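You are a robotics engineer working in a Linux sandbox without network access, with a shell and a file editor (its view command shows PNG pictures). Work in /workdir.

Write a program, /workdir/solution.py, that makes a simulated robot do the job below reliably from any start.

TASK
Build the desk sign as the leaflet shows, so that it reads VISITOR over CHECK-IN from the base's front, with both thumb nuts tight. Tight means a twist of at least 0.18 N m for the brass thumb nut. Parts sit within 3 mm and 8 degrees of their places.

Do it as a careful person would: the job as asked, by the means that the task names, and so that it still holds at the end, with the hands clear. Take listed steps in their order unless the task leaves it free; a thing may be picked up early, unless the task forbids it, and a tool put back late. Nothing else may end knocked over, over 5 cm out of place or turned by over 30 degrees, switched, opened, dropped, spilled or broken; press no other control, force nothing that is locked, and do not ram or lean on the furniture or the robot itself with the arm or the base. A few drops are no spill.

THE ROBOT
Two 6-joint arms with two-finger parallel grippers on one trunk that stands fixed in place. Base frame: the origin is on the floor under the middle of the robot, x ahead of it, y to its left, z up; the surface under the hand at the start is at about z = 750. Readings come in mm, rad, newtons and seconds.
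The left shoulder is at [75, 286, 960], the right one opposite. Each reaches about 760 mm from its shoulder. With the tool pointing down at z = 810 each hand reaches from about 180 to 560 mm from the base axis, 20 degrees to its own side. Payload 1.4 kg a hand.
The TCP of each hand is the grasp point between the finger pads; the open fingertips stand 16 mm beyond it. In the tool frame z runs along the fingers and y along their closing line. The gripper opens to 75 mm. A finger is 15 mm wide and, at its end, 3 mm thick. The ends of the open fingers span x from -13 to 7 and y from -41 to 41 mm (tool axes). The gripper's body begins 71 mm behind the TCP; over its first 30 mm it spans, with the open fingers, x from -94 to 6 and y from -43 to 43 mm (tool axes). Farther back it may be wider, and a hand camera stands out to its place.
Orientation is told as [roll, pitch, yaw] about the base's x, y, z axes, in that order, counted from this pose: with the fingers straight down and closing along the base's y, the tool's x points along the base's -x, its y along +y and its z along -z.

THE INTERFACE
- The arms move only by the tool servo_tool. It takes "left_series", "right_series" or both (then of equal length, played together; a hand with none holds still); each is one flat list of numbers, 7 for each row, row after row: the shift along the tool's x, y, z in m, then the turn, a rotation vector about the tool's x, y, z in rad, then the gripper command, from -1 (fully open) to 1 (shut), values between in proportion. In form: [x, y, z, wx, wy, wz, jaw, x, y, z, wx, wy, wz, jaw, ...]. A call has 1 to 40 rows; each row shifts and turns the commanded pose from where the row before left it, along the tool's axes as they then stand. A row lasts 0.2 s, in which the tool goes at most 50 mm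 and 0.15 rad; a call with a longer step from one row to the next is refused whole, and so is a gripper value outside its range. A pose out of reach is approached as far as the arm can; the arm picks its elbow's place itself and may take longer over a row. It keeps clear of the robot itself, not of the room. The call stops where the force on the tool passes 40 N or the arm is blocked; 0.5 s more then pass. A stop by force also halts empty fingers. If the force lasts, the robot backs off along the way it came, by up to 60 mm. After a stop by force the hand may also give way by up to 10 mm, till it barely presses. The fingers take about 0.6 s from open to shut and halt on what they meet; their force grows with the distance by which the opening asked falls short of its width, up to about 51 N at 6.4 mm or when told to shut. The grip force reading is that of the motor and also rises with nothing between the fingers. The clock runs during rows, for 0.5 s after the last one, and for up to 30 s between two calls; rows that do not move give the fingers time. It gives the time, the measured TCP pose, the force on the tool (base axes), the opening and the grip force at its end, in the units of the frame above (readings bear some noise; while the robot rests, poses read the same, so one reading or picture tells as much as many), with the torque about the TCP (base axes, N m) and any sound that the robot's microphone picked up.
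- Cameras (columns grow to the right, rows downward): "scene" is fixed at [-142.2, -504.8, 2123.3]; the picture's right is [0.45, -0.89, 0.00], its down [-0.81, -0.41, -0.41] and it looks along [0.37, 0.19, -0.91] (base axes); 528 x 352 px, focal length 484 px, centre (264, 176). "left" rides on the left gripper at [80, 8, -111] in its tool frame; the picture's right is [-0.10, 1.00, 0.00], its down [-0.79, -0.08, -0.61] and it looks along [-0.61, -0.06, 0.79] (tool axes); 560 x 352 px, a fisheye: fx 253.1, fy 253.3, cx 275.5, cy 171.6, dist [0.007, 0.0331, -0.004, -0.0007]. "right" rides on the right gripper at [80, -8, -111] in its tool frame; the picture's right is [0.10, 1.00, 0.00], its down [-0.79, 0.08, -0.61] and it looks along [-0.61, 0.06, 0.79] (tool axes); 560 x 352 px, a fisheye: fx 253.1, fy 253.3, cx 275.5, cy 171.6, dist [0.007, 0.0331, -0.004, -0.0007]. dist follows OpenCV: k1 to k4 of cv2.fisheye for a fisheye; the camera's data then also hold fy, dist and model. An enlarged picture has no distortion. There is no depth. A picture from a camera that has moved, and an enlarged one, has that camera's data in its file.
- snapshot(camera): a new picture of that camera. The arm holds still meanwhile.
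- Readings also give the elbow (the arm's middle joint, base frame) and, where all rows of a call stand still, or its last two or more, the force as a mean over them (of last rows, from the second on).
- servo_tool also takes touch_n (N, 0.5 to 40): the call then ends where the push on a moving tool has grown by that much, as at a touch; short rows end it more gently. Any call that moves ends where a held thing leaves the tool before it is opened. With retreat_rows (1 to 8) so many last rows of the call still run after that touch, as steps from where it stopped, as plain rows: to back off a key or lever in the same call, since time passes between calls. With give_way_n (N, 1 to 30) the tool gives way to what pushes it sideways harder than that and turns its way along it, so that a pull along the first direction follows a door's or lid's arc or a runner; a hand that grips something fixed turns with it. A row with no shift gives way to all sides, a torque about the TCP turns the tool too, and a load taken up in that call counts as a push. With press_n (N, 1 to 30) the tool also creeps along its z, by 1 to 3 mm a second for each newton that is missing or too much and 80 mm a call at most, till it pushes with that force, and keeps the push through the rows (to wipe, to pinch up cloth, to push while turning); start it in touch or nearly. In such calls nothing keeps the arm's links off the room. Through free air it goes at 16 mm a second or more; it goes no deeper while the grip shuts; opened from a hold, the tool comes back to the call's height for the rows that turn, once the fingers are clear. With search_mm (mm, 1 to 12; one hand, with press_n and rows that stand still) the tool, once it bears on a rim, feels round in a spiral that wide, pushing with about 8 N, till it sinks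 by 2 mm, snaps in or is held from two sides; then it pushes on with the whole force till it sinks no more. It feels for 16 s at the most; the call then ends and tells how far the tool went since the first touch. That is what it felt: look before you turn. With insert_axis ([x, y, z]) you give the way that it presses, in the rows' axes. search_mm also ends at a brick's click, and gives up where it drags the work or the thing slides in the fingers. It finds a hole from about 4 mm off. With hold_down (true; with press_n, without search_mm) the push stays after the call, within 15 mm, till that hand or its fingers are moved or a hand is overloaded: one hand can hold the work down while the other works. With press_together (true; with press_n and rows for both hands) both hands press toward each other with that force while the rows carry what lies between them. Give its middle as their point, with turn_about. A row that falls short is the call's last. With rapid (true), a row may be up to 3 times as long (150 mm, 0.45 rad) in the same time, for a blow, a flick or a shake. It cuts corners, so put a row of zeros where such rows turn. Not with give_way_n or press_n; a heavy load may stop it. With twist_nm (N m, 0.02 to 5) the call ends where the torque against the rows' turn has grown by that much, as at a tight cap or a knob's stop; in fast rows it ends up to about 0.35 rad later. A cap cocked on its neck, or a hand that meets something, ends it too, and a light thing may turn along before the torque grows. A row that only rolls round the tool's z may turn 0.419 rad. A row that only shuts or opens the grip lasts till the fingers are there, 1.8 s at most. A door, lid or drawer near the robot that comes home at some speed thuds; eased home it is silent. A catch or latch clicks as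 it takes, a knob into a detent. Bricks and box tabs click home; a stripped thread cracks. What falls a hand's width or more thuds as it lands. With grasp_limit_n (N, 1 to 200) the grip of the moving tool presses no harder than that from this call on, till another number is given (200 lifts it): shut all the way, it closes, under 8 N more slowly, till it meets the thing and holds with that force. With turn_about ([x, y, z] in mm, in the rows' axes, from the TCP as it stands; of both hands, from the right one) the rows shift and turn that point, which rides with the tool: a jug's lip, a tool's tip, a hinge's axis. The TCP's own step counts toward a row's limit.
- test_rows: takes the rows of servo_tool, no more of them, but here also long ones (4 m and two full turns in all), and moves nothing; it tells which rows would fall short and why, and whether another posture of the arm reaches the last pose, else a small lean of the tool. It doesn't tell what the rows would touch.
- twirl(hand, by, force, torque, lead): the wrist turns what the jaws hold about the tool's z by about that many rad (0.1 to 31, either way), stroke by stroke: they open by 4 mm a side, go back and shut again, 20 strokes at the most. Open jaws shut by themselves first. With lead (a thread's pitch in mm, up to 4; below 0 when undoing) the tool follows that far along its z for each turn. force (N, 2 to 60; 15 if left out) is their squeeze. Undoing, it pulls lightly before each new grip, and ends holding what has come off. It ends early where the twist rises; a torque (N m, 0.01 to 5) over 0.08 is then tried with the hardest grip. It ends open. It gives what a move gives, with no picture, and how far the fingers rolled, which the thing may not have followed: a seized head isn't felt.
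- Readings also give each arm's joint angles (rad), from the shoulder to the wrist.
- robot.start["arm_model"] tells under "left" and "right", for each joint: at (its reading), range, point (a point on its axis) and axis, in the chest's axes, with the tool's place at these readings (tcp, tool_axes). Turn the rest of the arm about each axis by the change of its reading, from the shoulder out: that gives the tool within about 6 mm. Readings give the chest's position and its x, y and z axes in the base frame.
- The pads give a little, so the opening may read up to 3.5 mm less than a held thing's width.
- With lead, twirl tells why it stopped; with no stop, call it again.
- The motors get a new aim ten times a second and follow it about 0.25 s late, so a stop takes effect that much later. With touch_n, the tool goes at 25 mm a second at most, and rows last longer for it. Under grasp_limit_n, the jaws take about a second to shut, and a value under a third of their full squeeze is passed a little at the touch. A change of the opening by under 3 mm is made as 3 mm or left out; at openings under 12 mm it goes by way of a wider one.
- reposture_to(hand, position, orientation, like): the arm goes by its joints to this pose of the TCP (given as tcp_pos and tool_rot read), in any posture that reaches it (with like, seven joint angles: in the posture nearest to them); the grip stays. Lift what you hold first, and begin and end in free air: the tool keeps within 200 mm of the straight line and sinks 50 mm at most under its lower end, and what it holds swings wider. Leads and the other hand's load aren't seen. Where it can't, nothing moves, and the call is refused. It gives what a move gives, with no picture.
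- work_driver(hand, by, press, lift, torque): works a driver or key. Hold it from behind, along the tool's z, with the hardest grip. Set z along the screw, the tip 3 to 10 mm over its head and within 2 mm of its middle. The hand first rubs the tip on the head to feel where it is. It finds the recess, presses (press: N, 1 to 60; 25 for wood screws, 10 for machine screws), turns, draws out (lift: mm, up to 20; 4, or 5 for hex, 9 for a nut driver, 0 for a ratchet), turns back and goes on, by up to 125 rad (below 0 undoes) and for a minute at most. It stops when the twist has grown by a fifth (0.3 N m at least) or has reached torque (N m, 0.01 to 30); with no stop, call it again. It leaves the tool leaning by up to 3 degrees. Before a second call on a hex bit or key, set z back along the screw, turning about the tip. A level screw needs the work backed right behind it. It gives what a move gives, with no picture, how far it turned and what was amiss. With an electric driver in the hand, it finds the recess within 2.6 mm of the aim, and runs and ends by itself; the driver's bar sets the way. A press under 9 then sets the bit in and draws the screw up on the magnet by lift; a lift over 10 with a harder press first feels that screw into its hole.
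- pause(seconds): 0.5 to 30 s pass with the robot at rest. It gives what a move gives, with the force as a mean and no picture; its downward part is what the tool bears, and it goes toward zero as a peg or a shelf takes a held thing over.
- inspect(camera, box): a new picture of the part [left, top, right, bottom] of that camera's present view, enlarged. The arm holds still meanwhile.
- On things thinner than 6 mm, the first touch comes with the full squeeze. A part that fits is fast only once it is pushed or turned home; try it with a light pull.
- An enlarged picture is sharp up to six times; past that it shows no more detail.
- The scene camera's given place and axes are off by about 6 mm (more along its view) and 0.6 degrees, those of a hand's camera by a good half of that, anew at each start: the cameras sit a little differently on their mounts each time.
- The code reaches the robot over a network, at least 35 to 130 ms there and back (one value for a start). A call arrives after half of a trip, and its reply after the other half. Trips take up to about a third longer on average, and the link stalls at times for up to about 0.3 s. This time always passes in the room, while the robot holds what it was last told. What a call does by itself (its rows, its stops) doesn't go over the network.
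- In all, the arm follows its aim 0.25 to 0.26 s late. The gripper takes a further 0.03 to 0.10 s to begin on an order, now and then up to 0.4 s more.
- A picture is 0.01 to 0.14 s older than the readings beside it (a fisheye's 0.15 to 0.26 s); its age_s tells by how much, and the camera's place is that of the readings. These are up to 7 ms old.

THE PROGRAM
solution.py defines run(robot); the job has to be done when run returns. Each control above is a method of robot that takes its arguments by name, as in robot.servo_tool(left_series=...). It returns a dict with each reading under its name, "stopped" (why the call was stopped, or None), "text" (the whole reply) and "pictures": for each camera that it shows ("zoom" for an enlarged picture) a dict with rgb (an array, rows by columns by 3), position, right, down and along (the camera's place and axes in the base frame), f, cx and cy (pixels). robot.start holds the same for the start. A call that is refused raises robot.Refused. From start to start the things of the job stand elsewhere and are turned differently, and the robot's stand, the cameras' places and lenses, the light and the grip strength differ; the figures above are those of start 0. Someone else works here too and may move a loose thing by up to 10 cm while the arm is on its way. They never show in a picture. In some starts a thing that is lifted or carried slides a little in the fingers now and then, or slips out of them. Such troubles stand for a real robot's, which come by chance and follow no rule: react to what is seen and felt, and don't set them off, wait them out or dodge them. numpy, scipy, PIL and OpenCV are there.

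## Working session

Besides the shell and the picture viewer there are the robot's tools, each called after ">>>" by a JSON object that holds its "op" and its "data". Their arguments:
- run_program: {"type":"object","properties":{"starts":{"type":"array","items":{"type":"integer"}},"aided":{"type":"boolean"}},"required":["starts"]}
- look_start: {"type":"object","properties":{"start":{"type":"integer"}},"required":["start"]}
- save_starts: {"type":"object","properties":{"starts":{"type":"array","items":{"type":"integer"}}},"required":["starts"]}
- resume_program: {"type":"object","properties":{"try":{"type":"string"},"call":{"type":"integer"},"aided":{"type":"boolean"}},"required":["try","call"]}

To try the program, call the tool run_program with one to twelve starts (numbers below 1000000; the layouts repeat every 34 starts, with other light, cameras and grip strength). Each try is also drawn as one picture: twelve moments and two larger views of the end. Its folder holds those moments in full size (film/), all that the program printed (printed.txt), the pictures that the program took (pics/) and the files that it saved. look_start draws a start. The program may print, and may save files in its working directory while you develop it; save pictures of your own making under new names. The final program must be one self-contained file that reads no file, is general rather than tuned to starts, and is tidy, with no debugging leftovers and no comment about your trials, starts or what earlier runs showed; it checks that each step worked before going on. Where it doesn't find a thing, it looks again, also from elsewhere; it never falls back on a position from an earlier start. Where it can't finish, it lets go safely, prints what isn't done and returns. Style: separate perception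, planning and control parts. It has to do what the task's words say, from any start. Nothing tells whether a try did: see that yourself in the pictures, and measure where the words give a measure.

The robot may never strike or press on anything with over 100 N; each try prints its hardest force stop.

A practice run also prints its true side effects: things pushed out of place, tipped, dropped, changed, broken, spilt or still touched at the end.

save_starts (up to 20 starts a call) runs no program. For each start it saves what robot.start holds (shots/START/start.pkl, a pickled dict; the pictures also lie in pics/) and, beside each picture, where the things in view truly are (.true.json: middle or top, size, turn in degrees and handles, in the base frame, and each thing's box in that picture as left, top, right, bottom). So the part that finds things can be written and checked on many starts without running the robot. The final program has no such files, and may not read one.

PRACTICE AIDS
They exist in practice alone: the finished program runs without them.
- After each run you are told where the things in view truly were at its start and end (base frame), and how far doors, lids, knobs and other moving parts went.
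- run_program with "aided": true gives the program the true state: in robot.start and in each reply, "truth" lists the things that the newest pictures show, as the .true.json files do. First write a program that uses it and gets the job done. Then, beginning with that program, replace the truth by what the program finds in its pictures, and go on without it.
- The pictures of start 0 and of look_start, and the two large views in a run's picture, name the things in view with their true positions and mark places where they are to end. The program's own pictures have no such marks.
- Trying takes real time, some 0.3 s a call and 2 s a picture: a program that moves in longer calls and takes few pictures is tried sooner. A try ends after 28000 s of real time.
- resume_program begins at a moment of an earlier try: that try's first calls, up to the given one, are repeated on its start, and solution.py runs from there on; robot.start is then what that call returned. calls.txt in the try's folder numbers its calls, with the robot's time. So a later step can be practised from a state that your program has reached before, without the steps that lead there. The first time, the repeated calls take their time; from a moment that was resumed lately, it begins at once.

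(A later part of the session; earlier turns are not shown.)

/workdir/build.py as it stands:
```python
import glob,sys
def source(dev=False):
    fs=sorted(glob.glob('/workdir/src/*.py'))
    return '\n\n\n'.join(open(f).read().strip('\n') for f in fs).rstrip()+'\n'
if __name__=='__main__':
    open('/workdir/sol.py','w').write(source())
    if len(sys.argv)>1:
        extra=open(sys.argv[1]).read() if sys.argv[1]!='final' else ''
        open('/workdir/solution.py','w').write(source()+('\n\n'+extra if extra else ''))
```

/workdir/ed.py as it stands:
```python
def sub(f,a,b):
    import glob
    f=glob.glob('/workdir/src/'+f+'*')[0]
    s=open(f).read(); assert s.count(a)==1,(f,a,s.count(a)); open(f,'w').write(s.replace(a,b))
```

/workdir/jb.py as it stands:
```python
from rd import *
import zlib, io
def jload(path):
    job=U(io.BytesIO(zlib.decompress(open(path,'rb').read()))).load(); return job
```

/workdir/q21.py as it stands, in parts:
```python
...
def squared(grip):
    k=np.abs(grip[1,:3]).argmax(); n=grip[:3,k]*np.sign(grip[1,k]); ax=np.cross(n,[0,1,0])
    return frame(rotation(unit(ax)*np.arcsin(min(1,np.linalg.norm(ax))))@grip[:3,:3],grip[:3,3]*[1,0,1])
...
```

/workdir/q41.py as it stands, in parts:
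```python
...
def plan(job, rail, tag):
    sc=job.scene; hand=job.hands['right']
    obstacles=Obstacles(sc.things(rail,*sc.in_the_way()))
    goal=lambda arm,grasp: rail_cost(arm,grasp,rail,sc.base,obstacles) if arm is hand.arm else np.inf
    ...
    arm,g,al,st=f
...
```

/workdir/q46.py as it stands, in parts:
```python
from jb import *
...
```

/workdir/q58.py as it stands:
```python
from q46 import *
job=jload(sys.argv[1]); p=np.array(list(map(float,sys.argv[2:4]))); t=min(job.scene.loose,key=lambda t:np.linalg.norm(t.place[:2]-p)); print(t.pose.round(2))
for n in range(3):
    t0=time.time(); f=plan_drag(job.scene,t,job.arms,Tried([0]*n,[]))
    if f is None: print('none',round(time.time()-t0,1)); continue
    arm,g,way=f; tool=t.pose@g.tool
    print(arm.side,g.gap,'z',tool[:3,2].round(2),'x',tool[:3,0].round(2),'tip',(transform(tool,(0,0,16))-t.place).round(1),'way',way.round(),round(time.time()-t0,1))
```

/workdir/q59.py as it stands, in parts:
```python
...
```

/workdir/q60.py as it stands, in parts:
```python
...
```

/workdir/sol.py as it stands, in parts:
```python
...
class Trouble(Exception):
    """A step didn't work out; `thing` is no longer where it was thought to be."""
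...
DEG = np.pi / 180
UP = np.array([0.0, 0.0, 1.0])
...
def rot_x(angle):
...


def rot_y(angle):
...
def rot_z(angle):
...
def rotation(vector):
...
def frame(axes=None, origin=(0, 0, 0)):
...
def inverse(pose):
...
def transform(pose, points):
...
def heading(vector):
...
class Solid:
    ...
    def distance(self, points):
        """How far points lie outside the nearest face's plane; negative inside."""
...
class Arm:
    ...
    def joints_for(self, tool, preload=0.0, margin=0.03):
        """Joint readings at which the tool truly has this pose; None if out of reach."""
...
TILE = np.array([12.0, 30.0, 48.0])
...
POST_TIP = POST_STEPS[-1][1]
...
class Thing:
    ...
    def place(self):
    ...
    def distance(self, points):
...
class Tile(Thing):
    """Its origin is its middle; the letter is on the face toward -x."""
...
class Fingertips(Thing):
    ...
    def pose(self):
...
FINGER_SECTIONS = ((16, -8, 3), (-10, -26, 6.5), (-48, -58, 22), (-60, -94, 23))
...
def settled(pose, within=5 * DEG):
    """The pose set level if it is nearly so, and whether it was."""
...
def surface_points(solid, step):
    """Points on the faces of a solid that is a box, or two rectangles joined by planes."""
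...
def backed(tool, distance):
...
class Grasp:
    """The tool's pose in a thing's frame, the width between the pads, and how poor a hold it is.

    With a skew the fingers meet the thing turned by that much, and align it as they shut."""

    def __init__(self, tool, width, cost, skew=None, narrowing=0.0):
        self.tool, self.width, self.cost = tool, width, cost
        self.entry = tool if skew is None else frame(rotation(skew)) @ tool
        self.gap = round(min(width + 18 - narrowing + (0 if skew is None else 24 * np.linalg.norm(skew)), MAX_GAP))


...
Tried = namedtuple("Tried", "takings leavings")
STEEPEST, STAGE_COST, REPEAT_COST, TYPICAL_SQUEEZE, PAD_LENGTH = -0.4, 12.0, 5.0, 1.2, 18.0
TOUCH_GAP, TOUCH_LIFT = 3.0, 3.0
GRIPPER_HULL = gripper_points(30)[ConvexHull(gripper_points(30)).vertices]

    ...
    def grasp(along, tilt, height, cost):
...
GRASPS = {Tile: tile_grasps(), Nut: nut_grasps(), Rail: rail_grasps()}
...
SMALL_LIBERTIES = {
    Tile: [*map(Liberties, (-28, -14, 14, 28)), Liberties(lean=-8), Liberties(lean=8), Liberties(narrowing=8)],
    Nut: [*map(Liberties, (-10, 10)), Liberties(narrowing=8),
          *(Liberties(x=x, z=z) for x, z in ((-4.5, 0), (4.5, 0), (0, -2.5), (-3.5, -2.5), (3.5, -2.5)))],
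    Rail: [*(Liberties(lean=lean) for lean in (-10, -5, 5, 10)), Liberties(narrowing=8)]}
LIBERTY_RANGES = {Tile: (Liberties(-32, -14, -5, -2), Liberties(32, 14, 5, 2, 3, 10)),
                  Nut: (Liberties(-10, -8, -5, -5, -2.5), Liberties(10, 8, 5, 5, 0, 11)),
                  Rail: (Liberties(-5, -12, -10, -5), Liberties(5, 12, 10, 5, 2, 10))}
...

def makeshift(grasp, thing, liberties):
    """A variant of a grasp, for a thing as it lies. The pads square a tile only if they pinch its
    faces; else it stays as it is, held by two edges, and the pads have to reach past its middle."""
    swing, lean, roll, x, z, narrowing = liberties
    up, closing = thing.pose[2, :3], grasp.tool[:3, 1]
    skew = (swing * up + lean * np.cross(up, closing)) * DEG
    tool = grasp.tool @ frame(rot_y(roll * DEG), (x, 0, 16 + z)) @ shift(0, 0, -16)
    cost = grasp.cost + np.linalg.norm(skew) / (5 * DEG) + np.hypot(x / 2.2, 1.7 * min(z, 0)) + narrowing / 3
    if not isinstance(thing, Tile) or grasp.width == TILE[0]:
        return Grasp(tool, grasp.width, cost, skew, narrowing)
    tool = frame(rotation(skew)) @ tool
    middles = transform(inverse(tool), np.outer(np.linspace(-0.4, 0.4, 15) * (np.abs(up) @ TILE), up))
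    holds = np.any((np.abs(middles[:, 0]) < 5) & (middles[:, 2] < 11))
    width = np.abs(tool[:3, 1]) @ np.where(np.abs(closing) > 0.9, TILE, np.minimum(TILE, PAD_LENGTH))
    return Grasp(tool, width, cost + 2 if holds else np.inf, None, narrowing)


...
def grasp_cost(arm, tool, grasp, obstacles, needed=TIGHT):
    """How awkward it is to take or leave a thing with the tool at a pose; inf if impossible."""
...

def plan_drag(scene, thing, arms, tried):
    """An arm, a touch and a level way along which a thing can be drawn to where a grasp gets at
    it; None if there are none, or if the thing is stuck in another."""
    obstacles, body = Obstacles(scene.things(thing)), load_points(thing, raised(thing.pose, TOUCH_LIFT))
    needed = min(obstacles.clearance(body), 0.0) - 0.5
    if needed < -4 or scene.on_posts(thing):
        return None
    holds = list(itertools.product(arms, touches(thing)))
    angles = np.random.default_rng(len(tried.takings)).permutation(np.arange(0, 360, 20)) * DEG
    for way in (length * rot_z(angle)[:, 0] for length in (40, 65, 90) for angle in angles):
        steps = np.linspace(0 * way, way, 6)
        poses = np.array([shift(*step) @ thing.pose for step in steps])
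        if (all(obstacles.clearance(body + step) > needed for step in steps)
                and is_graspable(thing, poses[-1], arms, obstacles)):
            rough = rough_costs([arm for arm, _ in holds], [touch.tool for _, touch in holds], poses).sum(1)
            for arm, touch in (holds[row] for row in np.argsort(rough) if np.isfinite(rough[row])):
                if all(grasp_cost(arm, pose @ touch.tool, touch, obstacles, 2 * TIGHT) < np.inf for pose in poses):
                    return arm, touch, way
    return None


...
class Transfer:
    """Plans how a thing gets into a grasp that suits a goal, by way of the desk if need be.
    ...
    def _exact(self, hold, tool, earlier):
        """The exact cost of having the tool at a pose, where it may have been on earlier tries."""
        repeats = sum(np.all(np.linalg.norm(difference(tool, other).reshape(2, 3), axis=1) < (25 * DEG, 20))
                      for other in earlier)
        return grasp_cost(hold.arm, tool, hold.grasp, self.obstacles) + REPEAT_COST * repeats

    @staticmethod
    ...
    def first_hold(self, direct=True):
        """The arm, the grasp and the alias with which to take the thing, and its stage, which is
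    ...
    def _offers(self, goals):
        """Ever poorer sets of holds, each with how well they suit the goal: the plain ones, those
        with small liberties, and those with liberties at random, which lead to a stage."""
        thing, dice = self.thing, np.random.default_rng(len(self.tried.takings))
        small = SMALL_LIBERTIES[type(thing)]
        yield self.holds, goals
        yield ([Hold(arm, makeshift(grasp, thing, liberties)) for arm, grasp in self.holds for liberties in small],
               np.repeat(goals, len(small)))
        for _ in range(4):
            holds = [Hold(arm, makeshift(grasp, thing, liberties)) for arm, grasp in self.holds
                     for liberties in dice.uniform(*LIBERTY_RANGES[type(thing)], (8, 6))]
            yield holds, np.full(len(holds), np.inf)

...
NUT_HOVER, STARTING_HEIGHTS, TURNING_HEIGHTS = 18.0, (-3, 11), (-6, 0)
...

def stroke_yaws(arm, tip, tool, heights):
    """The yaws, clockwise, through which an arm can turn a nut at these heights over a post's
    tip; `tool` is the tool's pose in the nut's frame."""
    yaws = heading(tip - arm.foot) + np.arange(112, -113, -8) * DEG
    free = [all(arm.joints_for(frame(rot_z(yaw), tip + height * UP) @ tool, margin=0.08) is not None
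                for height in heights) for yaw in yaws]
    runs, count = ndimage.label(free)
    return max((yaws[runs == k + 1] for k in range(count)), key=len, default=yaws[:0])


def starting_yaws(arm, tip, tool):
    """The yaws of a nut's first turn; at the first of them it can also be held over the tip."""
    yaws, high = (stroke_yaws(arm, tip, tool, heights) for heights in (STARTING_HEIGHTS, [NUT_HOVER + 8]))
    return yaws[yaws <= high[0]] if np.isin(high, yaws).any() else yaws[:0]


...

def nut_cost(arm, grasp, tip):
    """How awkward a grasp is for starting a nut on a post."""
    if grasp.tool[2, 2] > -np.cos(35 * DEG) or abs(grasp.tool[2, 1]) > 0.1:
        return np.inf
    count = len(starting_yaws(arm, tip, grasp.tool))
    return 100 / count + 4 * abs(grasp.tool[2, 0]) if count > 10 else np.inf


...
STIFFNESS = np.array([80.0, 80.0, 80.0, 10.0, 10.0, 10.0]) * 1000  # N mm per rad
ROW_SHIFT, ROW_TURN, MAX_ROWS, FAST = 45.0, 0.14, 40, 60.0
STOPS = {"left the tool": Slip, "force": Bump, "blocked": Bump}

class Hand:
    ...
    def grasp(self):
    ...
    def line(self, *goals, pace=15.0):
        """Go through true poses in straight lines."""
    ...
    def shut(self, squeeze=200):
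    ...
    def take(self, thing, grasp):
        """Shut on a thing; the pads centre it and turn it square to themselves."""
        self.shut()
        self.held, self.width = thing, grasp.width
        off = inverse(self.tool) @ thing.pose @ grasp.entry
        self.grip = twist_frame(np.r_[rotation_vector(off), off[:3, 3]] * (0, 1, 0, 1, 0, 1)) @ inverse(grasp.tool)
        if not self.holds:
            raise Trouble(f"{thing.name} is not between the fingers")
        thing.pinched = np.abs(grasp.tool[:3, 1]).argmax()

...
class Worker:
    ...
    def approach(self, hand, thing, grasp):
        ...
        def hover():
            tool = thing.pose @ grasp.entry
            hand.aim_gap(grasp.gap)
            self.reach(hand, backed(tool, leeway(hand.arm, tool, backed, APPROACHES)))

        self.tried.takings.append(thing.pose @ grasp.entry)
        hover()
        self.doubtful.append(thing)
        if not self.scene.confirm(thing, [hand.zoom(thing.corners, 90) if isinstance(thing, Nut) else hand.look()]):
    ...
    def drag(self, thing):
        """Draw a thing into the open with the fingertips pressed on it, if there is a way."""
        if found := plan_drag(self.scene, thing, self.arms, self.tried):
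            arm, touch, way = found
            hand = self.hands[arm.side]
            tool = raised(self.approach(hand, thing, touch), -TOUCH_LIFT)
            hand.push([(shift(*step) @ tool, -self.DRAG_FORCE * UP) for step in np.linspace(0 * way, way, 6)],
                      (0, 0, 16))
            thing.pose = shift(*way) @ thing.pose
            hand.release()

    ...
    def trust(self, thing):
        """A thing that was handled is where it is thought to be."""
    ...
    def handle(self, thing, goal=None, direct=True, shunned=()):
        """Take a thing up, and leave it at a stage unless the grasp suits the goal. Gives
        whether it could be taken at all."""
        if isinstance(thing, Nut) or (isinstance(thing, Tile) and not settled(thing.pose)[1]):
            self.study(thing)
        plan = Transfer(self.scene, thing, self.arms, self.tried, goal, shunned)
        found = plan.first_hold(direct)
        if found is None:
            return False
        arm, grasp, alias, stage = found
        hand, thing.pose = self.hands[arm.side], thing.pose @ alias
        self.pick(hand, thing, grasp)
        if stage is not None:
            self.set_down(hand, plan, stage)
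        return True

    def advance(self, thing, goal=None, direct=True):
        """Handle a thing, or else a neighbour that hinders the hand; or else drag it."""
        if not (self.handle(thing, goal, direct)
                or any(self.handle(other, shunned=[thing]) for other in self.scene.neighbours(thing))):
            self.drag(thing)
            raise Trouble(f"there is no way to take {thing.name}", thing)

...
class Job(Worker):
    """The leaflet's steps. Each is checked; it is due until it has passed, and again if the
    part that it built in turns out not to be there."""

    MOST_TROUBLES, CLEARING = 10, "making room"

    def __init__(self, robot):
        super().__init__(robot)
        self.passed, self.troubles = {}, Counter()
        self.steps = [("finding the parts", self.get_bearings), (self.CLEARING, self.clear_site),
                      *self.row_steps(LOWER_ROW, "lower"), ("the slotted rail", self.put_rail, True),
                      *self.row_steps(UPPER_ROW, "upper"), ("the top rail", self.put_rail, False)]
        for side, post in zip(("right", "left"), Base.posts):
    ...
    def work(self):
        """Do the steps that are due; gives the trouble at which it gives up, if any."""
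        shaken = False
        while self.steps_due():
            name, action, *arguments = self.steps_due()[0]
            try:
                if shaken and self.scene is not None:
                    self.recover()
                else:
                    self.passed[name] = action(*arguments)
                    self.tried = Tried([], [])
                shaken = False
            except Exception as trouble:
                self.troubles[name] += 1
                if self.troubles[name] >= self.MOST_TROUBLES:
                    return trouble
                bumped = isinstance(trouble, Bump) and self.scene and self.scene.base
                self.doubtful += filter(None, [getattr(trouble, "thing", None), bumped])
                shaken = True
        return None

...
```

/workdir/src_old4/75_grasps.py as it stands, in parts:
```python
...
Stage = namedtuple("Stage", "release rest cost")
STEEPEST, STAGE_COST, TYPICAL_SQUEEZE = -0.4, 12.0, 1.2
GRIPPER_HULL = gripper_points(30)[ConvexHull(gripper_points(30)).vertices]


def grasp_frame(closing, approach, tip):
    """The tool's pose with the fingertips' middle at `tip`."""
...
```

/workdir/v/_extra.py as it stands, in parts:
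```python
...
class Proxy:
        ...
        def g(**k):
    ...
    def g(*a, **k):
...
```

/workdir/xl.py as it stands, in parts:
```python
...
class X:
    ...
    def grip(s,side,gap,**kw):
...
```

View /workdir/runs/046_start253/film.png

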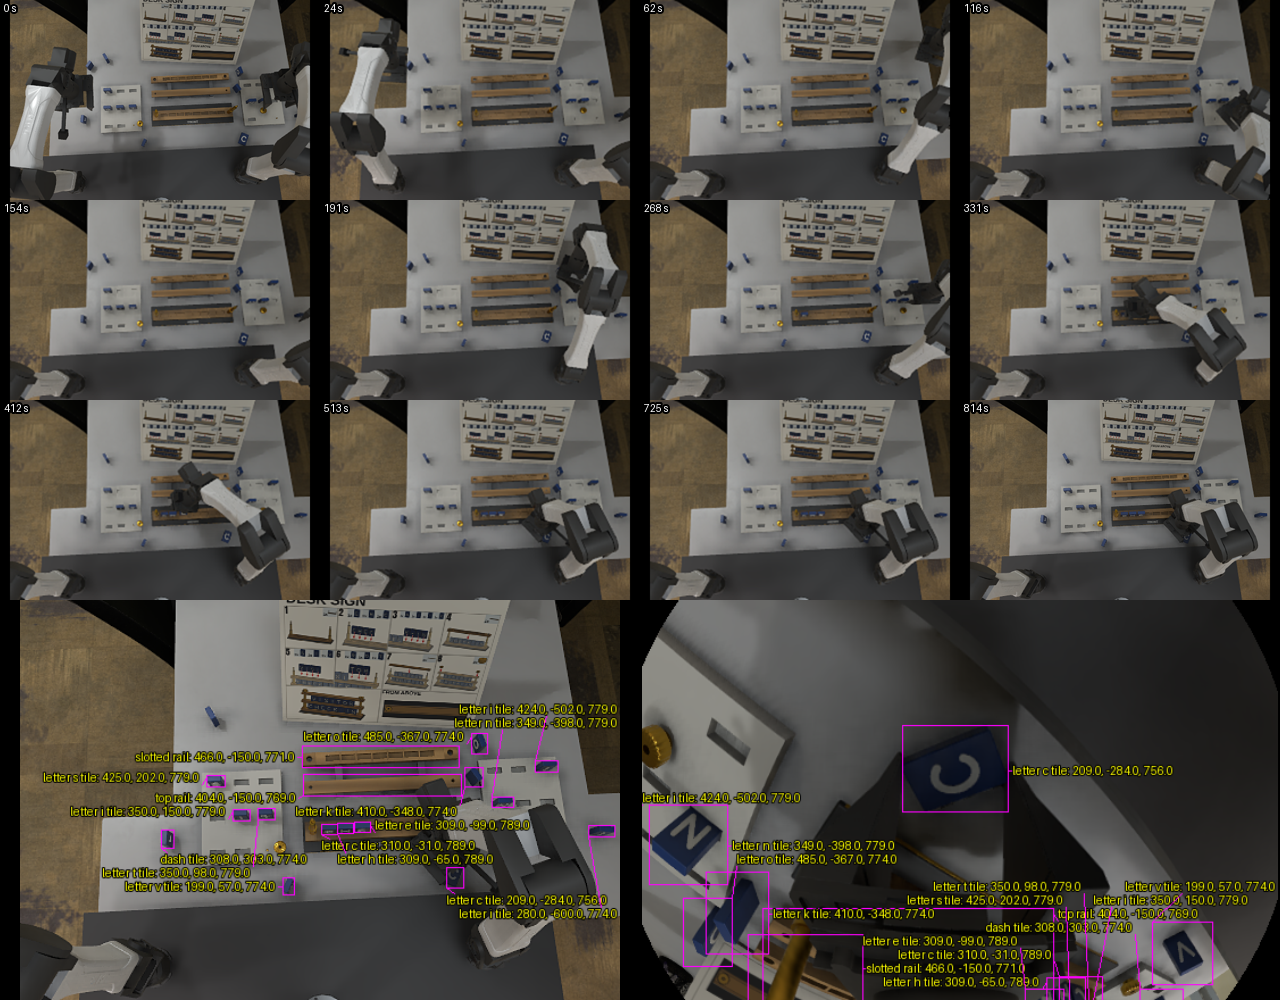

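```bash
cd /workdir && awk '$1>1935 && $1<2130' runs/046_start258/log.txt | grep -v " now \[" | cut -c1-170 | head -60; echo; awk '$1>845 && $1<870' runs/046_start236/log.txt | cut -c1-150; echo; awk '$1>1800 && $1<1900' runs/046_start268/log.txt | grep -v " now \[" | cut -c1-190 | head -20;  echo; awk '$1>190 && $1<270' runs/046_start257/log.txt | grep -v " now \[" | cut -c1-190 | head -20
```

```text
 1937.2 #877   turn 56.6 (aim 55.5) M 0.11 gap 25.2 at [1.5 0.8 8.5]
 1940.5 #878   turn 0.3 (aim -0.5) M 0.05 gap 25.2 at [ 3.3 -1.6  8.4]
 1943.9 #879   turn -55.5 (aim -56.5) M 0.12 gap 25.2 at [ 3.3 -5.1  8.1]
 1947.8 #880   turn -111.8 (aim -112.5) M 0.12 gap 24.8 at [ 1.2 -2.   7.8]
 1966.1 #886   REPLY t: 1966.1 | left_tcp_pos: [198.3, 521.1, 991.8] | left_tool_rot: [0.005, -0.016, 0.974] | left_wrist_force: [-0.4, -0.4, 0.0] | left_mean force: [-0.
 1966.1 #886 TROUBLE the right arm stopped: stopped in row 14 (right hand): the held thing left the tool; the commanded pose is now the measured one None < send follow pu
 1966.1 #886  tighten 0.05
 1974.5 #891   turn 54.4 (aim 52.3) M 0.38 gap 24.5 at [ 0.4 -1.5  9.8]
 1976.4 #892   turn 53.1 (aim 51.0) M 0.4 gap 24.5 at [ 0.4 -1.6  9.8]
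 1978.3 #893   turn 52.0 (aim 49.7) M 0.41 gap 24.5 at [ 0.1 -1.3 10. ]
 1980.1 #894   turn 50.8 (aim 48.6) M 0.42 gap 24.5 at [ 0.2 -1.3 10. ]
 1980.1 #894  tight True
 1989.5 #899   as_seen fit 0.96 guide 1 [-0.2 -0.   1.1 -0.6]
 1989.5 #899   rise Nut@[ 360 -302  888] 0.3 fit 0.82
 1989.5 #899 STEP start_nut (0.0, 152.0)
 2007.3 #905   study Nut@[373  54 764] [373.   54.  761.8] z[-0.82  0.    0.57] yaw-87 -> [373.5  53.6 764.3] z[-0.79 -0.    0.61] yaw-87 fit 0.87
 2007.3 #905  pick left Nut@[373  54 764] [373.5  53.6 764.3] z[0.76 0.2  0.61] yaw69 w25 z[-0.87  0.   -0.5 ] tip[-6.  0. -1.] c0.0
 2024.1 #908   confirm Nut@[374  56 764] fit 0.84 [-0.  -0.  -0.3  0.2  2.5 -0.2] OK 1
 2031.4 #912    trim 1.8 (1.2,)
 2034.5 #915   in hand fit 0.61 (tool axes) [-0.   0.4 -0.   2.7 -0.   1.6]
 2034.5 #915   held gap 24.8
 2044.0 #917   in hand fit 0.66 (tool axes) [-0.   0.5 -0.1  2.8  0.1  1.5]
 2054.5 #923  set down Nut@[244  -8 761] [244.   -8.  761.1] z[0.73 0.   0.68] yaw-90
 2069.5 #929   study Nut@[240 -21 758] [244.   -8.  761.1] z[0.73 0.   0.68] yaw-90 -> [239.8 -20.8 758. ] z[-0.  0.  1.] yaw-90 fit 0.85
 2069.5 #929  pick right Nut@[240 -21 758] [239.8 -20.8 758. ] z[-0.  0.  1.] yaw-0 w25 z[ 0.  0. -1.] tip[ 0.  0. -4.] c0.0
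 2087.2 #933   confirm Nut@[240 -22 758] fit 0.80 [ 0.  -0.  -0.   0.2 -1.2  0.3] OK 1
 2096.4 #939   in hand fit 0.76 (tool axes) [ 0.  -0.8  0.  -0.6 -0.1 -0.6]
 2096.4 #939   held gap 24.8
 2096.4 #939 TROUBLE the nut has turned in the fingers None < yaws start_nut work run <module> _run_code
 2096.4 #939 STEP recover
 2104.2 #944   in hand fit 0.76 (tool axes) [-0.  -1.  -0.  -0.6  0.  -0.6]
 2115.3 #950  set down Nut@[244  -8 758] [244.  -8. 758.] z[0. 0. 1.] yaw0
 2115.3 #950 STEP start_nut (0.0, 152.0)
 2127.7 #956   study Nut@[242  -9 758] [244.  -8. 758.] z[0. 0. 1.] yaw0 -> [242.3  -9.  758. ] z[-0.  0.  1.] yaw0 fit 0.86
 2127.7 #956  pick right Nut@[242  -9 758] [242.3  -9.  758. ] z[0. 0. 1.] yaw105 w25 z[ 0.  0. -1.] tip[ 0.  0. -4.] c0.0

  850.7 #427   in hand fit 0.78 (tool axes) [-0.   0.6  0.  -0.6  0.5  2.5]
  850.7 #427   held gap 11.0
  857.2 #430   in hand fit 0.87 (tool axes) [-0.   2.3  0.   1.2  0.2  1.2]
  857.2 #430   as_seen fit 0.58 guide 1 [ 0.  -0.5  0.4 -1.2]
  861.0 #432   in hand fit 0.73 (tool axes) [-0.  -2.   0.  -1.7  0.1  1.3]
  861.0 #432   as_seen fit 0.59 guide 1 [ 0.3 -0.7  2.3 -0.9]
  866.4 #435   seat 1.0  [ 5.1  4.4 -3.6]
  866.4 #436   in hand fit 0.73 (tool axes) [-0.   0.3  0.  -0.1  0.1  0.5]
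  866.4 #436 TROUBLE the sign is not seen where it should be Base@[ 408 -300  750] < expected as_seen measure touch_down run put_tile
  866.4 #436 STEP recover

 1805.9 #840   turn 46.3 (aim 44.1) M 0.27 gap 25.0 at [ 0.2 -0.1  7. ]
 1807.8 #841   turn 44.9 (aim 42.9) M 0.33 gap 25.0 at [-0.   0.   7.1]
 1809.6 #842   turn 43.7 (aim 41.5) M 0.33 gap 25.0 at [ 0.  -0.1  7.3]
 1811.4 #843   turn 42.6 (aim 40.3) M 0.32 gap 25.0 at [ 0.2 -0.1  7.2]
 1813.2 #844   turn 41.3 (aim 39.2) M 0.31 gap 25.0 at [ 0.2 -0.1  7.2]
 1815.0 #845   turn 40.5 (aim 37.9) M 0.37 gap 25.0 at [ 0.2 -0.1  7.2]
 1816.8 #846   turn 39.4 (aim 37.1) M 0.41 gap 25.0 at [-0.1 -0.   7.2]
 1816.8 #846  tight True
 1825.4 #851   as_seen fit 0.91 guide 1 [-0.1 -0.6  1.8 -1.2]
 1825.4 #851   rise Nut@[ 409 -352  888] 1.2 fit 0.80
 1825.4 #851 STEP start_nut (0.0, 152.0)
 1838.3 #857   study Nut@[429  20 772] [428.6  20.9 770.8] z[0. 0. 1.] yaw9 -> [429.2  20.  771.9] z[-0.03  0.    1.  ] yaw-131 fit 0.82
 1838.3 #857  pick right Nut@[429  20 772] [429.2  20.  771.9] z[ 0.02 -0.03  1.  ] yaw109 w25 z[ 0.17  0.   -0.98] tip[ 1.  0. -4.] c0.0
 1844.9 #859   confirm Nut@[429  21 772] fit 0.84 [0.  0.  0.  0.2 0.8 0. ] OK 1
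 1849.7 #862 TROUBLE a thumb nut is not between the fingers None < take pick handle advance fetch start_nut
 1849.7 #862 STEP recover
 1856.2 #866  search Nut [429.12  20.75 771.89]
 1881.0 #875 STEP start_nut (0.0, 152.0)
 1895.9 #881   study Nut@[513  63 771] [513.2  63.7 772.7] z[-0.  0.  1.] yaw-0 -> [512.8  63.1 770.9] z[0. 0. 1.] yaw-0 fit 0.84
 1895.9 #881  pick left Nut@[513  63 771] [512.8  63.1 770.9] z[0. 0. 1.] yaw-30 w25 z[ 0.34  0.   -0.94] tip[ 2.  0. -4.] c0.0

  210.3 #90   confirm TileC@[192 125 756] fit 0.99 [-0.  -0.  -0.5  0.2  1.2  0.2] OK 1
  217.7 #94    trim 1.8 (1.2,)
  219.0 #95 TROUBLE a tile is not between the fingers None < take pick handle advance fetch put_tile
  219.0 #95 STEP recover
  225.7 #99  search Tile [192.13 125.26 756.22]
  240.6 #105 STEP put_tile CHECK-IN 0
  240.6 #105  pick right TileC@[ 496 -440  774] [ 496. -440.  774.] z[0. 0. 1.] yaw-30 w12 z[ 0.    0.64 -0.77] tip[ 0. -4.  5.] c0.5
  249.7 #107    trim 5.7 (5.0, 2)
  249.7 #108   confirm TileC@[ 493 -442  774] fit 0.98 [ 0.   0.  -0.  -2.8 -2.  -0.3] OK 1
  259.9 #115   in hand fit 0.77 (tool axes) [-0.  -3.5 -0.   1.  -0.4 -1.9]
  259.9 #115   held gap 11.8
  266.7 #118   in hand fit 0.76 (tool axes) [-0.  -0.5 -0.   0.1 -0.2  0.7]
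  266.7 #118   as_seen fit 0.89 guide 1 [ 0.1 -0.2  0.9 -0.5]
```

```bash
cd /workdir && sed -n '/^class Threading/,$p' src/85_skills.py
```

```text
class Threading(AtPost):
    """Puts the held thumb nut on a post and gives it its first turn."""

    @property
    def yaws(self):
        if not np.isfinite(nut_cost(self.hand.arm, self.hand.grasp, self.tip)):
            raise Trouble("the nut has turned in the fingers")
        return starting_yaws(self.hand.arm, self.tip, self.hand.grasp.tool)

    def tool(self, height, yaw):
        """The tool's pose with the nut's collar that high over the post's tip."""
        return frame(rot_z(yaw), self.tip + (height - NUT_COLLAR[1]) * UP) @ inverse(self.hand.grip)

    def felt(self):
        """The nut's collar from the post's tip."""
        return transform(self.hand.tool @ self.hand.grip, NUT_COLLAR[1] * UP) - self.tip

    def push(self, height, yaws, force, pace):
        self.hand.push([(self.tool(height, yaw), -force * UP) for yaw in yaws], self.hand.grip[:3, 3], pace)

    def run(self):
        hand = self.hand
        for _ in range(4):
            hand.line(self.tool(NUT_HOVER, self.yaws[0]))
            self.find_tip(hand.measure([], self.shank))
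            yaws = self.yaws
            hand.line(self.tool(3, yaws[0]), pace=4)
            hand.trim(self.tool(3, yaws[0]), 0.7, 4)
            self.push(-6, yaws[:1], 0, 3)
            self.push(-9, yaws[:1], 2, 3)
            self.push(self.felt()[2] - 0.5, yaws, 3, FAST)
            if self.felt()[2] < -3 and np.linalg.norm(self.felt()[:2]) < 5:
                return
            hand.relax()
            hand.line(self.tool(3, yaws[-1]), pace=4)
            hand.follow([hand.posture_for(self.tool(3, yaw)) for yaw in yaws[::-1]], dwell=0)
        raise Trouble("the nut doesn't go on its post")


class Screwing(AtPost):
    """Screws a started thumb nut down, stroke by stroke, and tightens it."""

    OPEN, LIGHT_SQUEEZE, WHOLE_WAY = 50.0, 22.0, 9 * 2 * np.pi
    SEATING_TWIST, TIGHT_TWIST, FULL_TWIST = 0.08, 0.24, 0.3  # N m; the task asks for 0.18
    TIGHTENING_LEAD = 3.4 * DEG

    def __init__(self, hand, post, scene, nut):
        super().__init__(hand, post, scene)
        self.nut, self.hold = nut, turning_tool(hand.arm, self.tip)
        self.yaws = stroke_yaws(hand.arm, self.tip, self.hold, TURNING_HEIGHTS)
        self.friction = 0.0

    def tool(self, yaw):
        return frame(rot_z(yaw), self.tip + (NUT_SEAT - POST_TIP) * UP) @ self.hold

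    def above(self):
        """A pose over the nut from which the fingers can come down around it."""
        for yaw in self.yaws:
            if distance := leeway(self.hand.arm, self.tool(yaw), backed, APPROACHES[1:]):
                return backed(self.tool(yaw), distance)
        raise Trouble("the nut is out of reach")

    @property
    def yaw(self):
        middle = self.yaws.mean()
        return middle + heading(rot_z(-middle) @ -self.hand.tool[:3, 0])

    @property
    def twist(self):
        """The torque that the nut bears."""
        return self.hand.twist - self.friction

    def go_back(self, yaw):
        """Let the nut go and turn the open fingers to a yaw."""
        self.hand.open(self.OPEN)
        self.hand.relax()
        yaws = np.linspace(self.yaw, yaw, int(abs(yaw - self.yaw) / (8 * DEG)) + 2)
        self.hand.follow([self.hand.posture_for(self.tool(yaw)) for yaw in yaws], dwell=0)

    def regrip(self, yaw, squeeze):
        self.go_back(yaw)
        self.hand.shut(squeeze)
        if abs(self.hand.gap - 2 * NUT_HEAD[0]) > 4:
            raise Trouble("the nut is not on its post", self.nut)

    def turn(self, yaws):
        self.hand.push([(self.tool(yaw), -UP) for yaw in yaws], np.zeros(3), FAST)

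    def feel_friction(self):
        """The twist that is read in a stroke with open fingers."""
        self.go_back(self.yaws[0])
        twists = []
        for part in np.array_split(self.yaws[1:], 7):
            self.turn(part)
            twists.append(self.hand.twist)
        return np.mean(twists)

    def run_down(self):
        """One stroke with a grip that slips at a light twist; whether the nut met the rail. Then
        the twist grows, or the fingers roll off the nut's middle."""
        self.regrip(self.yaws[0], self.LIGHT_SQUEEZE)
        for part in np.array_split(self.yaws[1:], 4):
            try:
                self.turn(part)
            except Slip:
                return True
            aside = np.linalg.norm(difference(self.tool(self.yaw), self.hand.tool)[3:5])
            if self.twist > self.SEATING_TWIST or aside > 7 or self.hand.gap < 2 * NUT_HEAD[0] - 2:
                return True
        return False

    def tighten(self):
        """Turn on with the full grip; whether the nut has borne a twist that makes it tight. The
        wrist's command leads the nut by a fixed angle, which bounds the twist."""
        self.regrip(self.yaws[len(self.yaws) // 4], 200)
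        twists = [0.0] * 4
        while np.mean(twists[-4:]) < self.FULL_TWIST and len(twists) < 50 and self.yaw > self.yaws[-2]:
            self.turn([self.yaw - self.TIGHTENING_LEAD])
            twists.append(self.twist)
            if len(twists) > 16 and np.mean(twists[-4:]) < self.SEATING_TWIST / 2:
                break
        return np.mean(twists[-4:]) > self.TIGHT_TWIST

    def run(self):
        self.find_tip(self.hand.look())
        self.hand.line(self.tool(self.yaw), pace=8)
        self.friction = self.feel_friction()
        strokes = int(self.WHOLE_WAY / np.ptp(self.yaws))
        for stroke in range(2 * strokes):
            if (self.run_down() or stroke >= strokes) and self.tighten():
                return
        raise Trouble("the nut doesn't get tight")
```

```bash
cd /workdir && grep "pick.*TileC@\[ *19" -A5 runs/046_start257/log.txt | cut -c1-190; cat > q63.py <<'EOF'
from q46 import *
job=jload('runs/046_start257/job0095.pkl'); h=job.active; t=h.held
off=inverse(h.tool)@t.pose
print('gap',h.gap,'width',round(h.width,2),'tile in tool',off[:3,3].round(1),'closing in tile',off[1,:3].round(3), 'tool z',h.tool[:3,2].round(2))
job=jload('runs/046_start268/job0862.pkl'); h=job.active; print('nut gap',h.gap)
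job=jload('runs/046_start258/job0939.pkl'); h=job.active; tip=transform(job.scene.base.pose,(0,152,POST_TIP))
print(h.grip.round(2))
for tool in (h.grasp.tool, [g for g in GRASPS[Nut] if g.tool[2,2]<-.999][0].tool):
    print(tool.round(2)); print([ (stroke_yaws(h.arm,tip,tool,hs)/DEG).round()[[0,-1]] if len(stroke_yaws(h.arm,tip,tool,hs)) else None for hs in (STARTING_HEIGHTS,[NUT_HOVER+8])], len(starting_yaws(h.arm,tip,tool)))
EOF
python q63.py
```

```text
  180.7 #86  pick right TileC@[192 124 756] [191.9 123.9 756. ] z[-1. -0.  0.] yaw-9 w35 z[ 0.99 -0.08 -0.08] tip[ 1. -0. -0.] c13.2
  210.3 #90   confirm TileC@[192 125 756] fit 0.99 [-0.  -0.  -0.5  0.2  1.2  0.2] OK 1
  217.7 #94    trim 1.8 (1.2,)
  219.0 #95 TROUBLE a tile is not between the fingers None < take pick handle advance fetch put_tile
  219.0 #95 STEP recover
  225.7 #99  search Tile [192.13 125.26 756.22]
--
  460.4 #218  pick left TileC@[192 125 756] [192.1 124.9 756. ] z[-1.  0.  0.] yaw14 w30 z[1. 0. 0.] tip[ 0.  0. 19.] c5.1
  476.6 #222   confirm TileC@[191 124 756] fit 0.93 [ 0.  -0.   0.1 -0.8 -1.4  0.5] OK 1
  491.2 #231   in hand fit 0.97 (tool axes) [-0.  -0.2  0.  -1.4  0.1 -0.5]
  491.2 #231   held gap 28.8
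  496.6 #233   in hand fit 0.88 (tool axes) [ 0.   0.8  0.1 -2.2  0.5 -0. ]
  507.5 #239  set down TileC@[220 -44 756] [220. -44. 756.] z[-1.  0.  0.] yaw-60
gap 29.1 width 35.1 tile in tool [ 0.6 -0.1 14. ] closing in tile [ 0.04  0.92 -0.39] tool z [-0.09 -0.07 -0.99]
nut gap 0.0
[[-1.    0.    0.    0.88]
 [ 0.    1.    0.    0.  ]
 [-0.    0.   -1.   11.74]
 [ 0.    0.    0.    1.  ]]
[[-1.    0.   -0.    0.93]
 [ 0.    1.    0.    0.  ]
 [ 0.    0.   -1.   11.74]
 [ 0.    0.    0.    1.  ]]
[array([157.,  61.]), array([ -3., -67.])] 0
[[-1.  0.  0. -0.]
 [ 0.  1.  0.  0.]
 [-0.  0. -1. 12.]
 [ 0.  0.  0.  1.]]
[array([157., -67.]), array([157.,  93.])] 29
```

```bash
cd /workdir && cp -r src src_old12 && cat > p4.py <<'EOF'
from ed import sub
# --- edge holds: true width, and the outcome that the gap tells
sub('75', '''    With a skew the fingers meet the thing turned by that much, and align it as they shut."""

    def __init__(self, tool, width, cost, skew=None, narrowing=0.0):
        self.tool, self.width, self.cost = tool, width, cost
''', '''    With a skew the fingers meet the thing turned by that much, and align it as they shut. Where
    they may or may not do so, `squared` is the grasp that results if they do."""

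    def __init__(self, tool, width, cost, skew=None, narrowing=0.0, squared=None):
        self.tool, self.width, self.cost, self.squared = tool, width, cost, squared
''')
sub('75', '''STEEPEST, STAGE_COST, REPEAT_COST, TYPICAL_SQUEEZE, PAD_LENGTH = -0.4, 12.0, 5.0, 1.2, 18.0
TOUCH_GAP, TOUCH_LIFT = 3.0, 3.0
''', '''STEEPEST, STAGE_COST, TYPICAL_SQUEEZE = -0.4, 12.0, 1.2
REPEAT_COST, MOST_REPEATS, DICE = 5.0, 4, np.random.default_rng(0)
TOUCH_GAP, TOUCH_LIFT = 3.0, 3.0
TILE_SKIN = surface_points(Tile.solids[0], 3.0)
''')
sub('75', '''    """A variant of a grasp, for a thing as it lies. The pads square a tile only if they pinch its
    faces; else it stays as it is, held by two edges, and the pads have to reach past its middle."""
''', '''    """A variant of a grasp, for a thing as it lies. The pads are sure to square a tile only if they
    pinch its faces; else it may stay as it is, held by two edges, so they have to reach past its middle."""
''')
sub('75', '''    if not isinstance(thing, Tile) or grasp.width == TILE[0]:
        return Grasp(tool, grasp.width, cost, skew, narrowing)
    tool = frame(rotation(skew)) @ tool
    middles = transform(inverse(tool), np.outer(np.linspace(-0.4, 0.4, 15) * (np.abs(up) @ TILE), up))
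    holds = np.any((np.abs(middles[:, 0]) < 5) & (middles[:, 2] < 11))
    width = np.abs(tool[:3, 1]) @ np.where(np.abs(closing) > 0.9, TILE, np.minimum(TILE, PAD_LENGTH))
    return Grasp(tool, width, cost + 2 if holds else np.inf, None, narrowing)
''', '''    squared = Grasp(tool, grasp.width, cost, skew, narrowing)
    if not isinstance(thing, Tile) or grasp.width == TILE[0]:
        return squared
    to_tool = inverse(squared.entry)
    middles = transform(to_tool, np.outer(np.linspace(-0.4, 0.4, 15) * (np.abs(up) @ TILE), up))
    if not np.any((np.abs(middles[:, 0]) < 5) & (middles[:, 2] < 11)):
        return Grasp(squared.entry, grasp.width, np.inf)
    skin = transform(to_tool, TILE_SKIN)
    return Grasp(squared.entry, np.ptp(skin[between_fingers(skin), 1]), cost + 2, None, narrowing, squared)
''')
sub('75', '''def makeshift(grasp''', '''def between_fingers(points):
    """Which points, given in the tool's frame, the fingers would meet as they shut."""
    heights, backs, _ = np.transpose(FINGER_SECTIONS[::-1])
    return (points[:, 2] < 16) & (points[:, 0] < 7) & (points[:, 0] > np.interp(points[:, 2], heights, backs))


def makeshift(grasp''')
sub('80', '''        """Shut on a thing; the pads centre it and turn it square to themselves."""
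        self.shut()
''', '''        """Shut on a thing; the pads centre it, and the gap tells whether they have squared it."""
        self.shut()
        grasp = min(grasp, grasp.squared or grasp, key=lambda outcome: abs(outcome.width - PAD_GIVE - self.gap))
''')
sub('80', "ROW_SHIFT, ROW_TURN, MAX_ROWS, FAST = 45.0, 0.14, 40, 60.0\n", "ROW_SHIFT, ROW_TURN, MAX_ROWS, FAST, PAD_GIVE = 45.0, 0.14, 40, 60.0, 1.5\n")
# --- no endless repeats
sub('75', '''        return grasp_cost(hold.arm, tool, hold.grasp, self.obstacles) + REPEAT_COST * repeats
''', '''        if repeats >= MOST_REPEATS:
            return np.inf
        return grasp_cost(hold.arm, tool, hold.grasp, self.obstacles) + REPEAT_COST * repeats
''')
sub('75', '''        thing, dice = self.thing, np.random.default_rng(len(self.tried.takings))
        small = SMALL_LIBERTIES[type(thing)]
''', '''        thing, small = self.thing, SMALL_LIBERTIES[type(self.thing)]
''')
sub('75', "dice.uniform(", "DICE.uniform(")
sub('75', "def plan_drag(scene, thing, arms, tried):", "def plan_drag(scene, thing, arms):")
sub('75', "np.random.default_rng(len(tried.takings)).permutation(", "DICE.permutation(")
sub('90', "plan_drag(self.scene, thing, self.arms, self.tried)", "plan_drag(self.scene, thing, self.arms)")
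sub('90', '''            self.drag(thing)
''', '''            self.tried = Tried([], [])
            self.drag(thing)
''')
# --- replan at once if the close look puts the grasp out of reach; look closer on a retry
sub('90', '''        tool = thing.pose @ grasp.entry
        hand.line(backed(tool, 30))
''', '''        tool = thing.pose @ grasp.entry
        if any(hand.arm.joints_for(backed(tool, back), margin=0.01) is None for back in (0, 30)):
            self.tried.takings.pop()
            self.trust(thing)
            raise Trouble(f"{thing.name} lies a little out of this grasp's reach")
        hand.line(backed(tool, 30))
''')
sub('90', '''        if isinstance(thing, Nut) or (isinstance(thing, Tile) and not settled(thing.pose)[1]):
''', '''        missed = any(thing.distance(tool[:3, 3]) < 20 for tool in self.tried.takings[-1:])
        if isinstance(thing, Nut) or (isinstance(thing, Tile) and (missed or not settled(thing.pose)[1])):
''')
sub('95', "MOST_TROUBLES, CLEARING = 10,", "MOST_TROUBLES, CLEARING = 15,")
# --- first turn of a nut
sub('75', '''def stroke_yaws(arm, tip, tool, heights):
    """The yaws, clockwise, through which an arm can turn a nut at these heights over a post's
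    tip; `tool` is the tool's pose in the nut's frame."""
    yaws = heading(tip - arm.foot) + np.arange(112, -113, -8) * DEG
    free = [all(arm.joints_for(frame(rot_z(yaw), tip + height * UP) @ tool, margin=0.08) is not None
                for height in heights) for yaw in yaws]
    runs, count = ndimage.label(free)
''', '''def can_hold(arm, tip, tool, heights, yaw):
    """Whether an arm can hold a nut with this yaw at these heights over a post's tip; `tool` is
    the tool's pose in the nut's frame."""
    return all(arm.joints_for(frame(rot_z(yaw), tip + height * UP) @ tool, margin=0.08) is not None
               for height in heights)


def stroke_yaws(arm, tip, tool, heights):
    """The yaws, clockwise, through which an arm can turn a nut at these heights."""
    yaws = heading(tip - arm.foot) + np.arange(112, -113, -8) * DEG
    runs, count = ndimage.label([can_hold(arm, tip, tool, heights, yaw) for yaw in yaws])
''')
sub('75', '''    yaws, high = (stroke_yaws(arm, tip, tool, heights) for heights in (STARTING_HEIGHTS, [NUT_HOVER + 8]))
    return yaws[yaws <= high[0]] if np.isin(high, yaws).any() else yaws[:0]
''', '''    yaws = stroke_yaws(arm, tip, tool, STARTING_HEIGHTS)
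    return next((yaws[k:] for k, yaw in enumerate(yaws) if can_hold(arm, tip, tool, [NUT_HOVER + 8], yaw)), yaws[:0])
''')
sub('75', '''def nut_cost(arm, grasp, tip):
    """How awkward a grasp is for starting a nut on a post."""
''', '''def nut_cost(arm, grasp, tip, least=11):
    """How awkward a grasp is for starting a nut on a post with a turn through so many yaws at least."""
''')
sub('75', "if count > 10 else np.inf", "if count >= least else np.inf")
sub('85', "nut_cost(self.hand.arm, self.hand.grasp, self.tip))", "nut_cost(self.hand.arm, self.hand.grasp, self.tip, least=8))")
EOF
PYTHONPATH=. python p4.py && python build.py && awk 'length>120' src/*.py; sed -i 's/plan_drag(job.scene,t,job.arms,Tried(\[[^]]*\][*n]*,\[\]))/plan_drag(job.scene,t,job.arms)/' q58.py q59.py q60.py; python q63.py | tail -6; cat > q64.py <<'EOF'
from q46 import *
for f,xy in (('runs/046_start253/job0232.pkl',(208,-286)),('runs/046_start257/job0105.pkl',(192,125)),('runs/046_start236/job0873.pkl',(690,-668)),('runs/041_start97/job0323.pkl',(186,-322))):
    job=jload(f); t=min(job.scene.loose,key=lambda t:np.linalg.norm(t.place[:2]-xy)); print(f,t.place.round(),t.letter)
    tried=Tried([],[])
    for n in range(6):
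        t0=time.time(); plan=Transfer(job.scene,t,job.arms,tried); r=plan.first_hold()
        if r is None:
            d=plan_drag(job.scene,t,job.arms); print('   none; drag',d and d[2].round(),round(time.time()-t0,1)); break
        arm,g,al,st=r; tool=t.pose@al@g.entry; tried.takings.append(tool)
        print('  ',arm.side,f'w{g.width:.1f} gap{g.gap} c{g.cost:.1f}',g.squared and g.squared.width,tool[:3,2].round(2),g.entry[:3,1].round(2),round(time.time()-t0,1),flush=True)
EOF
timeout 560 python q64.py
```

```text
[array([157.,  61.]), array([ -3., -67.])] 13
[[-1.  0.  0. -0.]
 [ 0.  1.  0.  0.]
 [-0.  0. -1. 12.]
 [ 0.  0.  0.  1.]]
[array([157., -67.]), array([157.,  93.])] 29
runs/046_start253/job0232.pkl [ 209. -286.  756.] None
   right w56.5 gap74 c12.1 48.0 [-0.14 -0.1  -0.98] [-0.    0.47 -0.88] 4.1
   right w56.5 gap74 c12.1 48.0 [-0.14 -0.1  -0.98] [-0.    0.47 -0.88] 4.0
   right w56.5 gap74 c12.1 48.0 [-0.14 -0.1  -0.98] [-0.    0.47 -0.88] 4.2
   right w56.5 gap74 c12.1 48.0 [-0.14 -0.1  -0.98] [-0.    0.47 -0.88] 4.1
   none; drag [-20. -35.   0.] 23.1
runs/046_start257/job0105.pkl [192. 125. 756.] None
   left w30.0 gap48 c5.1 None [-0.17 -0.04 -0.98] [0. 1. 0.] 0.7
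   left w30.0 gap48 c5.1 None [-0.17 -0.04 -0.98] [0. 1. 0.] 0.8
   left w30.0 gap48 c5.1 None [-0.17 -0.04 -0.98] [0. 1. 0.] 0.8
   left w30.0 gap48 c5.1 None [-0.17 -0.04 -0.98] [0. 1. 0.] 0.8
   right w30.0 gap40 c8.7 30.0 [ 0.  0. -1.] [0. 1. 0.] 4.7
   right w30.0 gap40 c8.7 30.0 [ 0.  0. -1.] [0. 1. 0.] 4.2
runs/046_start236/job0873.pkl [ 690. -668.  774.] None
   right w12.0 gap38 c9.7 None [ 0.52 -0.72 -0.45] [0.92 0.36 0.12] 7.6
   right w12.0 gap34 c11.5 None [ 0.62 -0.58 -0.52] [0.86 0.46 0.21] 12.2
   right w12.0 gap42 c9.4 None [ 0.64 -0.59 -0.5 ] [0.85 0.47 0.21] 7.2
   right w12.0 gap39 c9.9 None [ 0.55 -0.72 -0.43] [0.91 0.39 0.11] 4.9
   none; drag [-61.  22.   0.] 10.8
runs/041_start97/job0323.pkl [ 186. -322.  774.] I
   right w36.9 gap47 c10.6 30.0 [-0.34 -0.28 -0.9 ] [ 0.32 -0.92 -0.21] 7.2
   right w32.4 gap42 c12.2 30.0 [-0.35 -0.1  -0.93] [ 0.36 -0.93 -0.  ] 6.2
   left w12.0 gap34 c8.4 None [-0.32 -0.66 -0.68] [-0.97  0.19 -0.17] 9.3
   right w35.4 gap52 c8.2 30.0 [-0.33 -0.24 -0.91] [ 0.36 -0.92 -0.16] 6.1
   left w12.0 gap27 c8.9 None [-0.33 -0.67 -0.67] [-0.96  0.24 -0.13] 6.2
   left w12.0 gap33 c6.4 None [-0.3  -0.65 -0.7 ] [-0.97  0.2  -0.13] 7.8
```

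```bash
cd /workdir && cat > p5.py <<'EOF'
from ed import sub
sub('30', "    solids, pinched = (), None\n", "    solids, pinched, confirmed = (), None, False\n")
sub('60', '''        thing.pose = seen.pose
        return True
''', '''        thing.pose, thing.confirmed = seen.pose, True
        return True
''')
sub('90', "missed = any(thing.distance(tool[:3, 3]) < 20 for tool in self.tried.takings[-1:])",
          "missed = not thing.confirmed and any(thing.distance(tool[:3, 3]) < 20 for tool in self.tried.takings)")
EOF
PYTHONPATH=. python p5.py && python build.py && awk 'length>120' src/*.py; grep -n "LIMIT" e8.py | head -2; sed -i 's/^LIMIT, RESUME, MAXTR = .*/LIMIT, RESUME, MAXTR = 5500, None, 16/' e8.py; sed -n '/def approach/,/def set_down/p' src/90_worker.py; cat > q65.py <<'EOF'
from q46 import *
# every makeshift variant gives a finite width and no error, for tiles in several attitudes
t=Tile(np.eye(4)); n=0; t0=time.time(); ws=[]
for axes in (np.eye(3),rot_y(np.pi/2),rot_x(np.pi/2),rot_y(.5)@rot_x(.3)):
    t.pose=frame(axes,(400,0,774))
    for g in GRASPS[Tile]:
        for l in [*SMALL_LIBERTIES[Tile],*DICE.uniform(*LIBERTY_RANGES[Tile],(12,6))]:
            m=makeshift(g,t,l); n+=1
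            if m.squared: ws.append((g.width,m.width))
ws=np.array(ws); print(n,round(time.time()-t0,1))
for w in (30,48): print(w,np.percentile(ws[ws[:,0]==w,1],[0,0.1,1,5,50,95,100]).round(1))
EOF
python q65.py
```

```text
1:LIMIT, RESUME, MAXTR = 4500, None, 8
13:        if PX[0].t - t0 > LIMIT: raise Enough()
    def approach(self, hand, thing, grasp):
        """Bring the fingers to a thing, after making sure that it is still there; gives their pose."""
        def hover():
            tool = thing.pose @ grasp.entry
            hand.aim_gap(grasp.gap)
            self.reach(hand, backed(tool, leeway(hand.arm, tool, backed, APPROACHES)))

        self.tried.takings.append(thing.pose @ grasp.entry)
        hover()
        self.doubtful.append(thing)
        if not self.scene.confirm(thing, [hand.zoom(thing.corners, 90) if isinstance(thing, Nut) else hand.look()]):
            if not self.scene.confirm(thing, self.look_around(thing, thing.place, 2, thing.radius + 6)):
                raise Trouble(f"{thing.name} is not where it was")
            hover()
        tool = thing.pose @ grasp.entry
        if any(hand.arm.joints_for(backed(tool, back), margin=0.01) is None for back in (0, 30)):
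            self.tried.takings.pop()
            self.trust(thing)
            raise Trouble(f"{thing.name} lies a little out of this grasp's reach")
        hand.line(backed(tool, 30))
        hand.trim(backed(tool, 30), 3.0, 2)
        hand.line(tool)
        if hand.trim(tool, 1.2) > 6:
            raise Trouble(f"the fingers don't get at {thing.name}")
        return tool

    def pick(self, hand, thing, grasp):
        """Take a thing up, and see how it sits in the hand."""
        tool = self.approach(hand, thing, grasp)
        hand.take(thing, grasp)
        if self.scene.on_posts(thing):
            return Mounting(hand, self.scene).lift_off()
        hand.lift()
        try:
            hand.find_held(self.scene.things(thing))
        except Trouble:
            if hand.holds:
                hand.line(tool, pace=6)
                hand.release()
            raise

    def drag(self, thing):
        """Draw a thing into the open with the fingertips pressed on it, if there is a way."""
        if found := plan_drag(self.scene, thing, self.arms):
            arm, touch, way = found
            hand = self.hands[arm.side]
            tool = raised(self.approach(hand, thing, touch), -TOUCH_LIFT)
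            hand.push([(shift(*step) @ tool, -self.DRAG_FORCE * UP) for step in np.linspace(0 * way, way, 6)],
                      (0, 0, 16))
            thing.pose = shift(*way) @ thing.pose
            hand.release()

    def set_down(self, hand, plan, stage=None):
118560 16.8
30 [25.3 29.4 30.  30.  33.7 43.7 52.4]
48 [42.5 44.1 46.1 48.  50.6 56.7 57.9]
```

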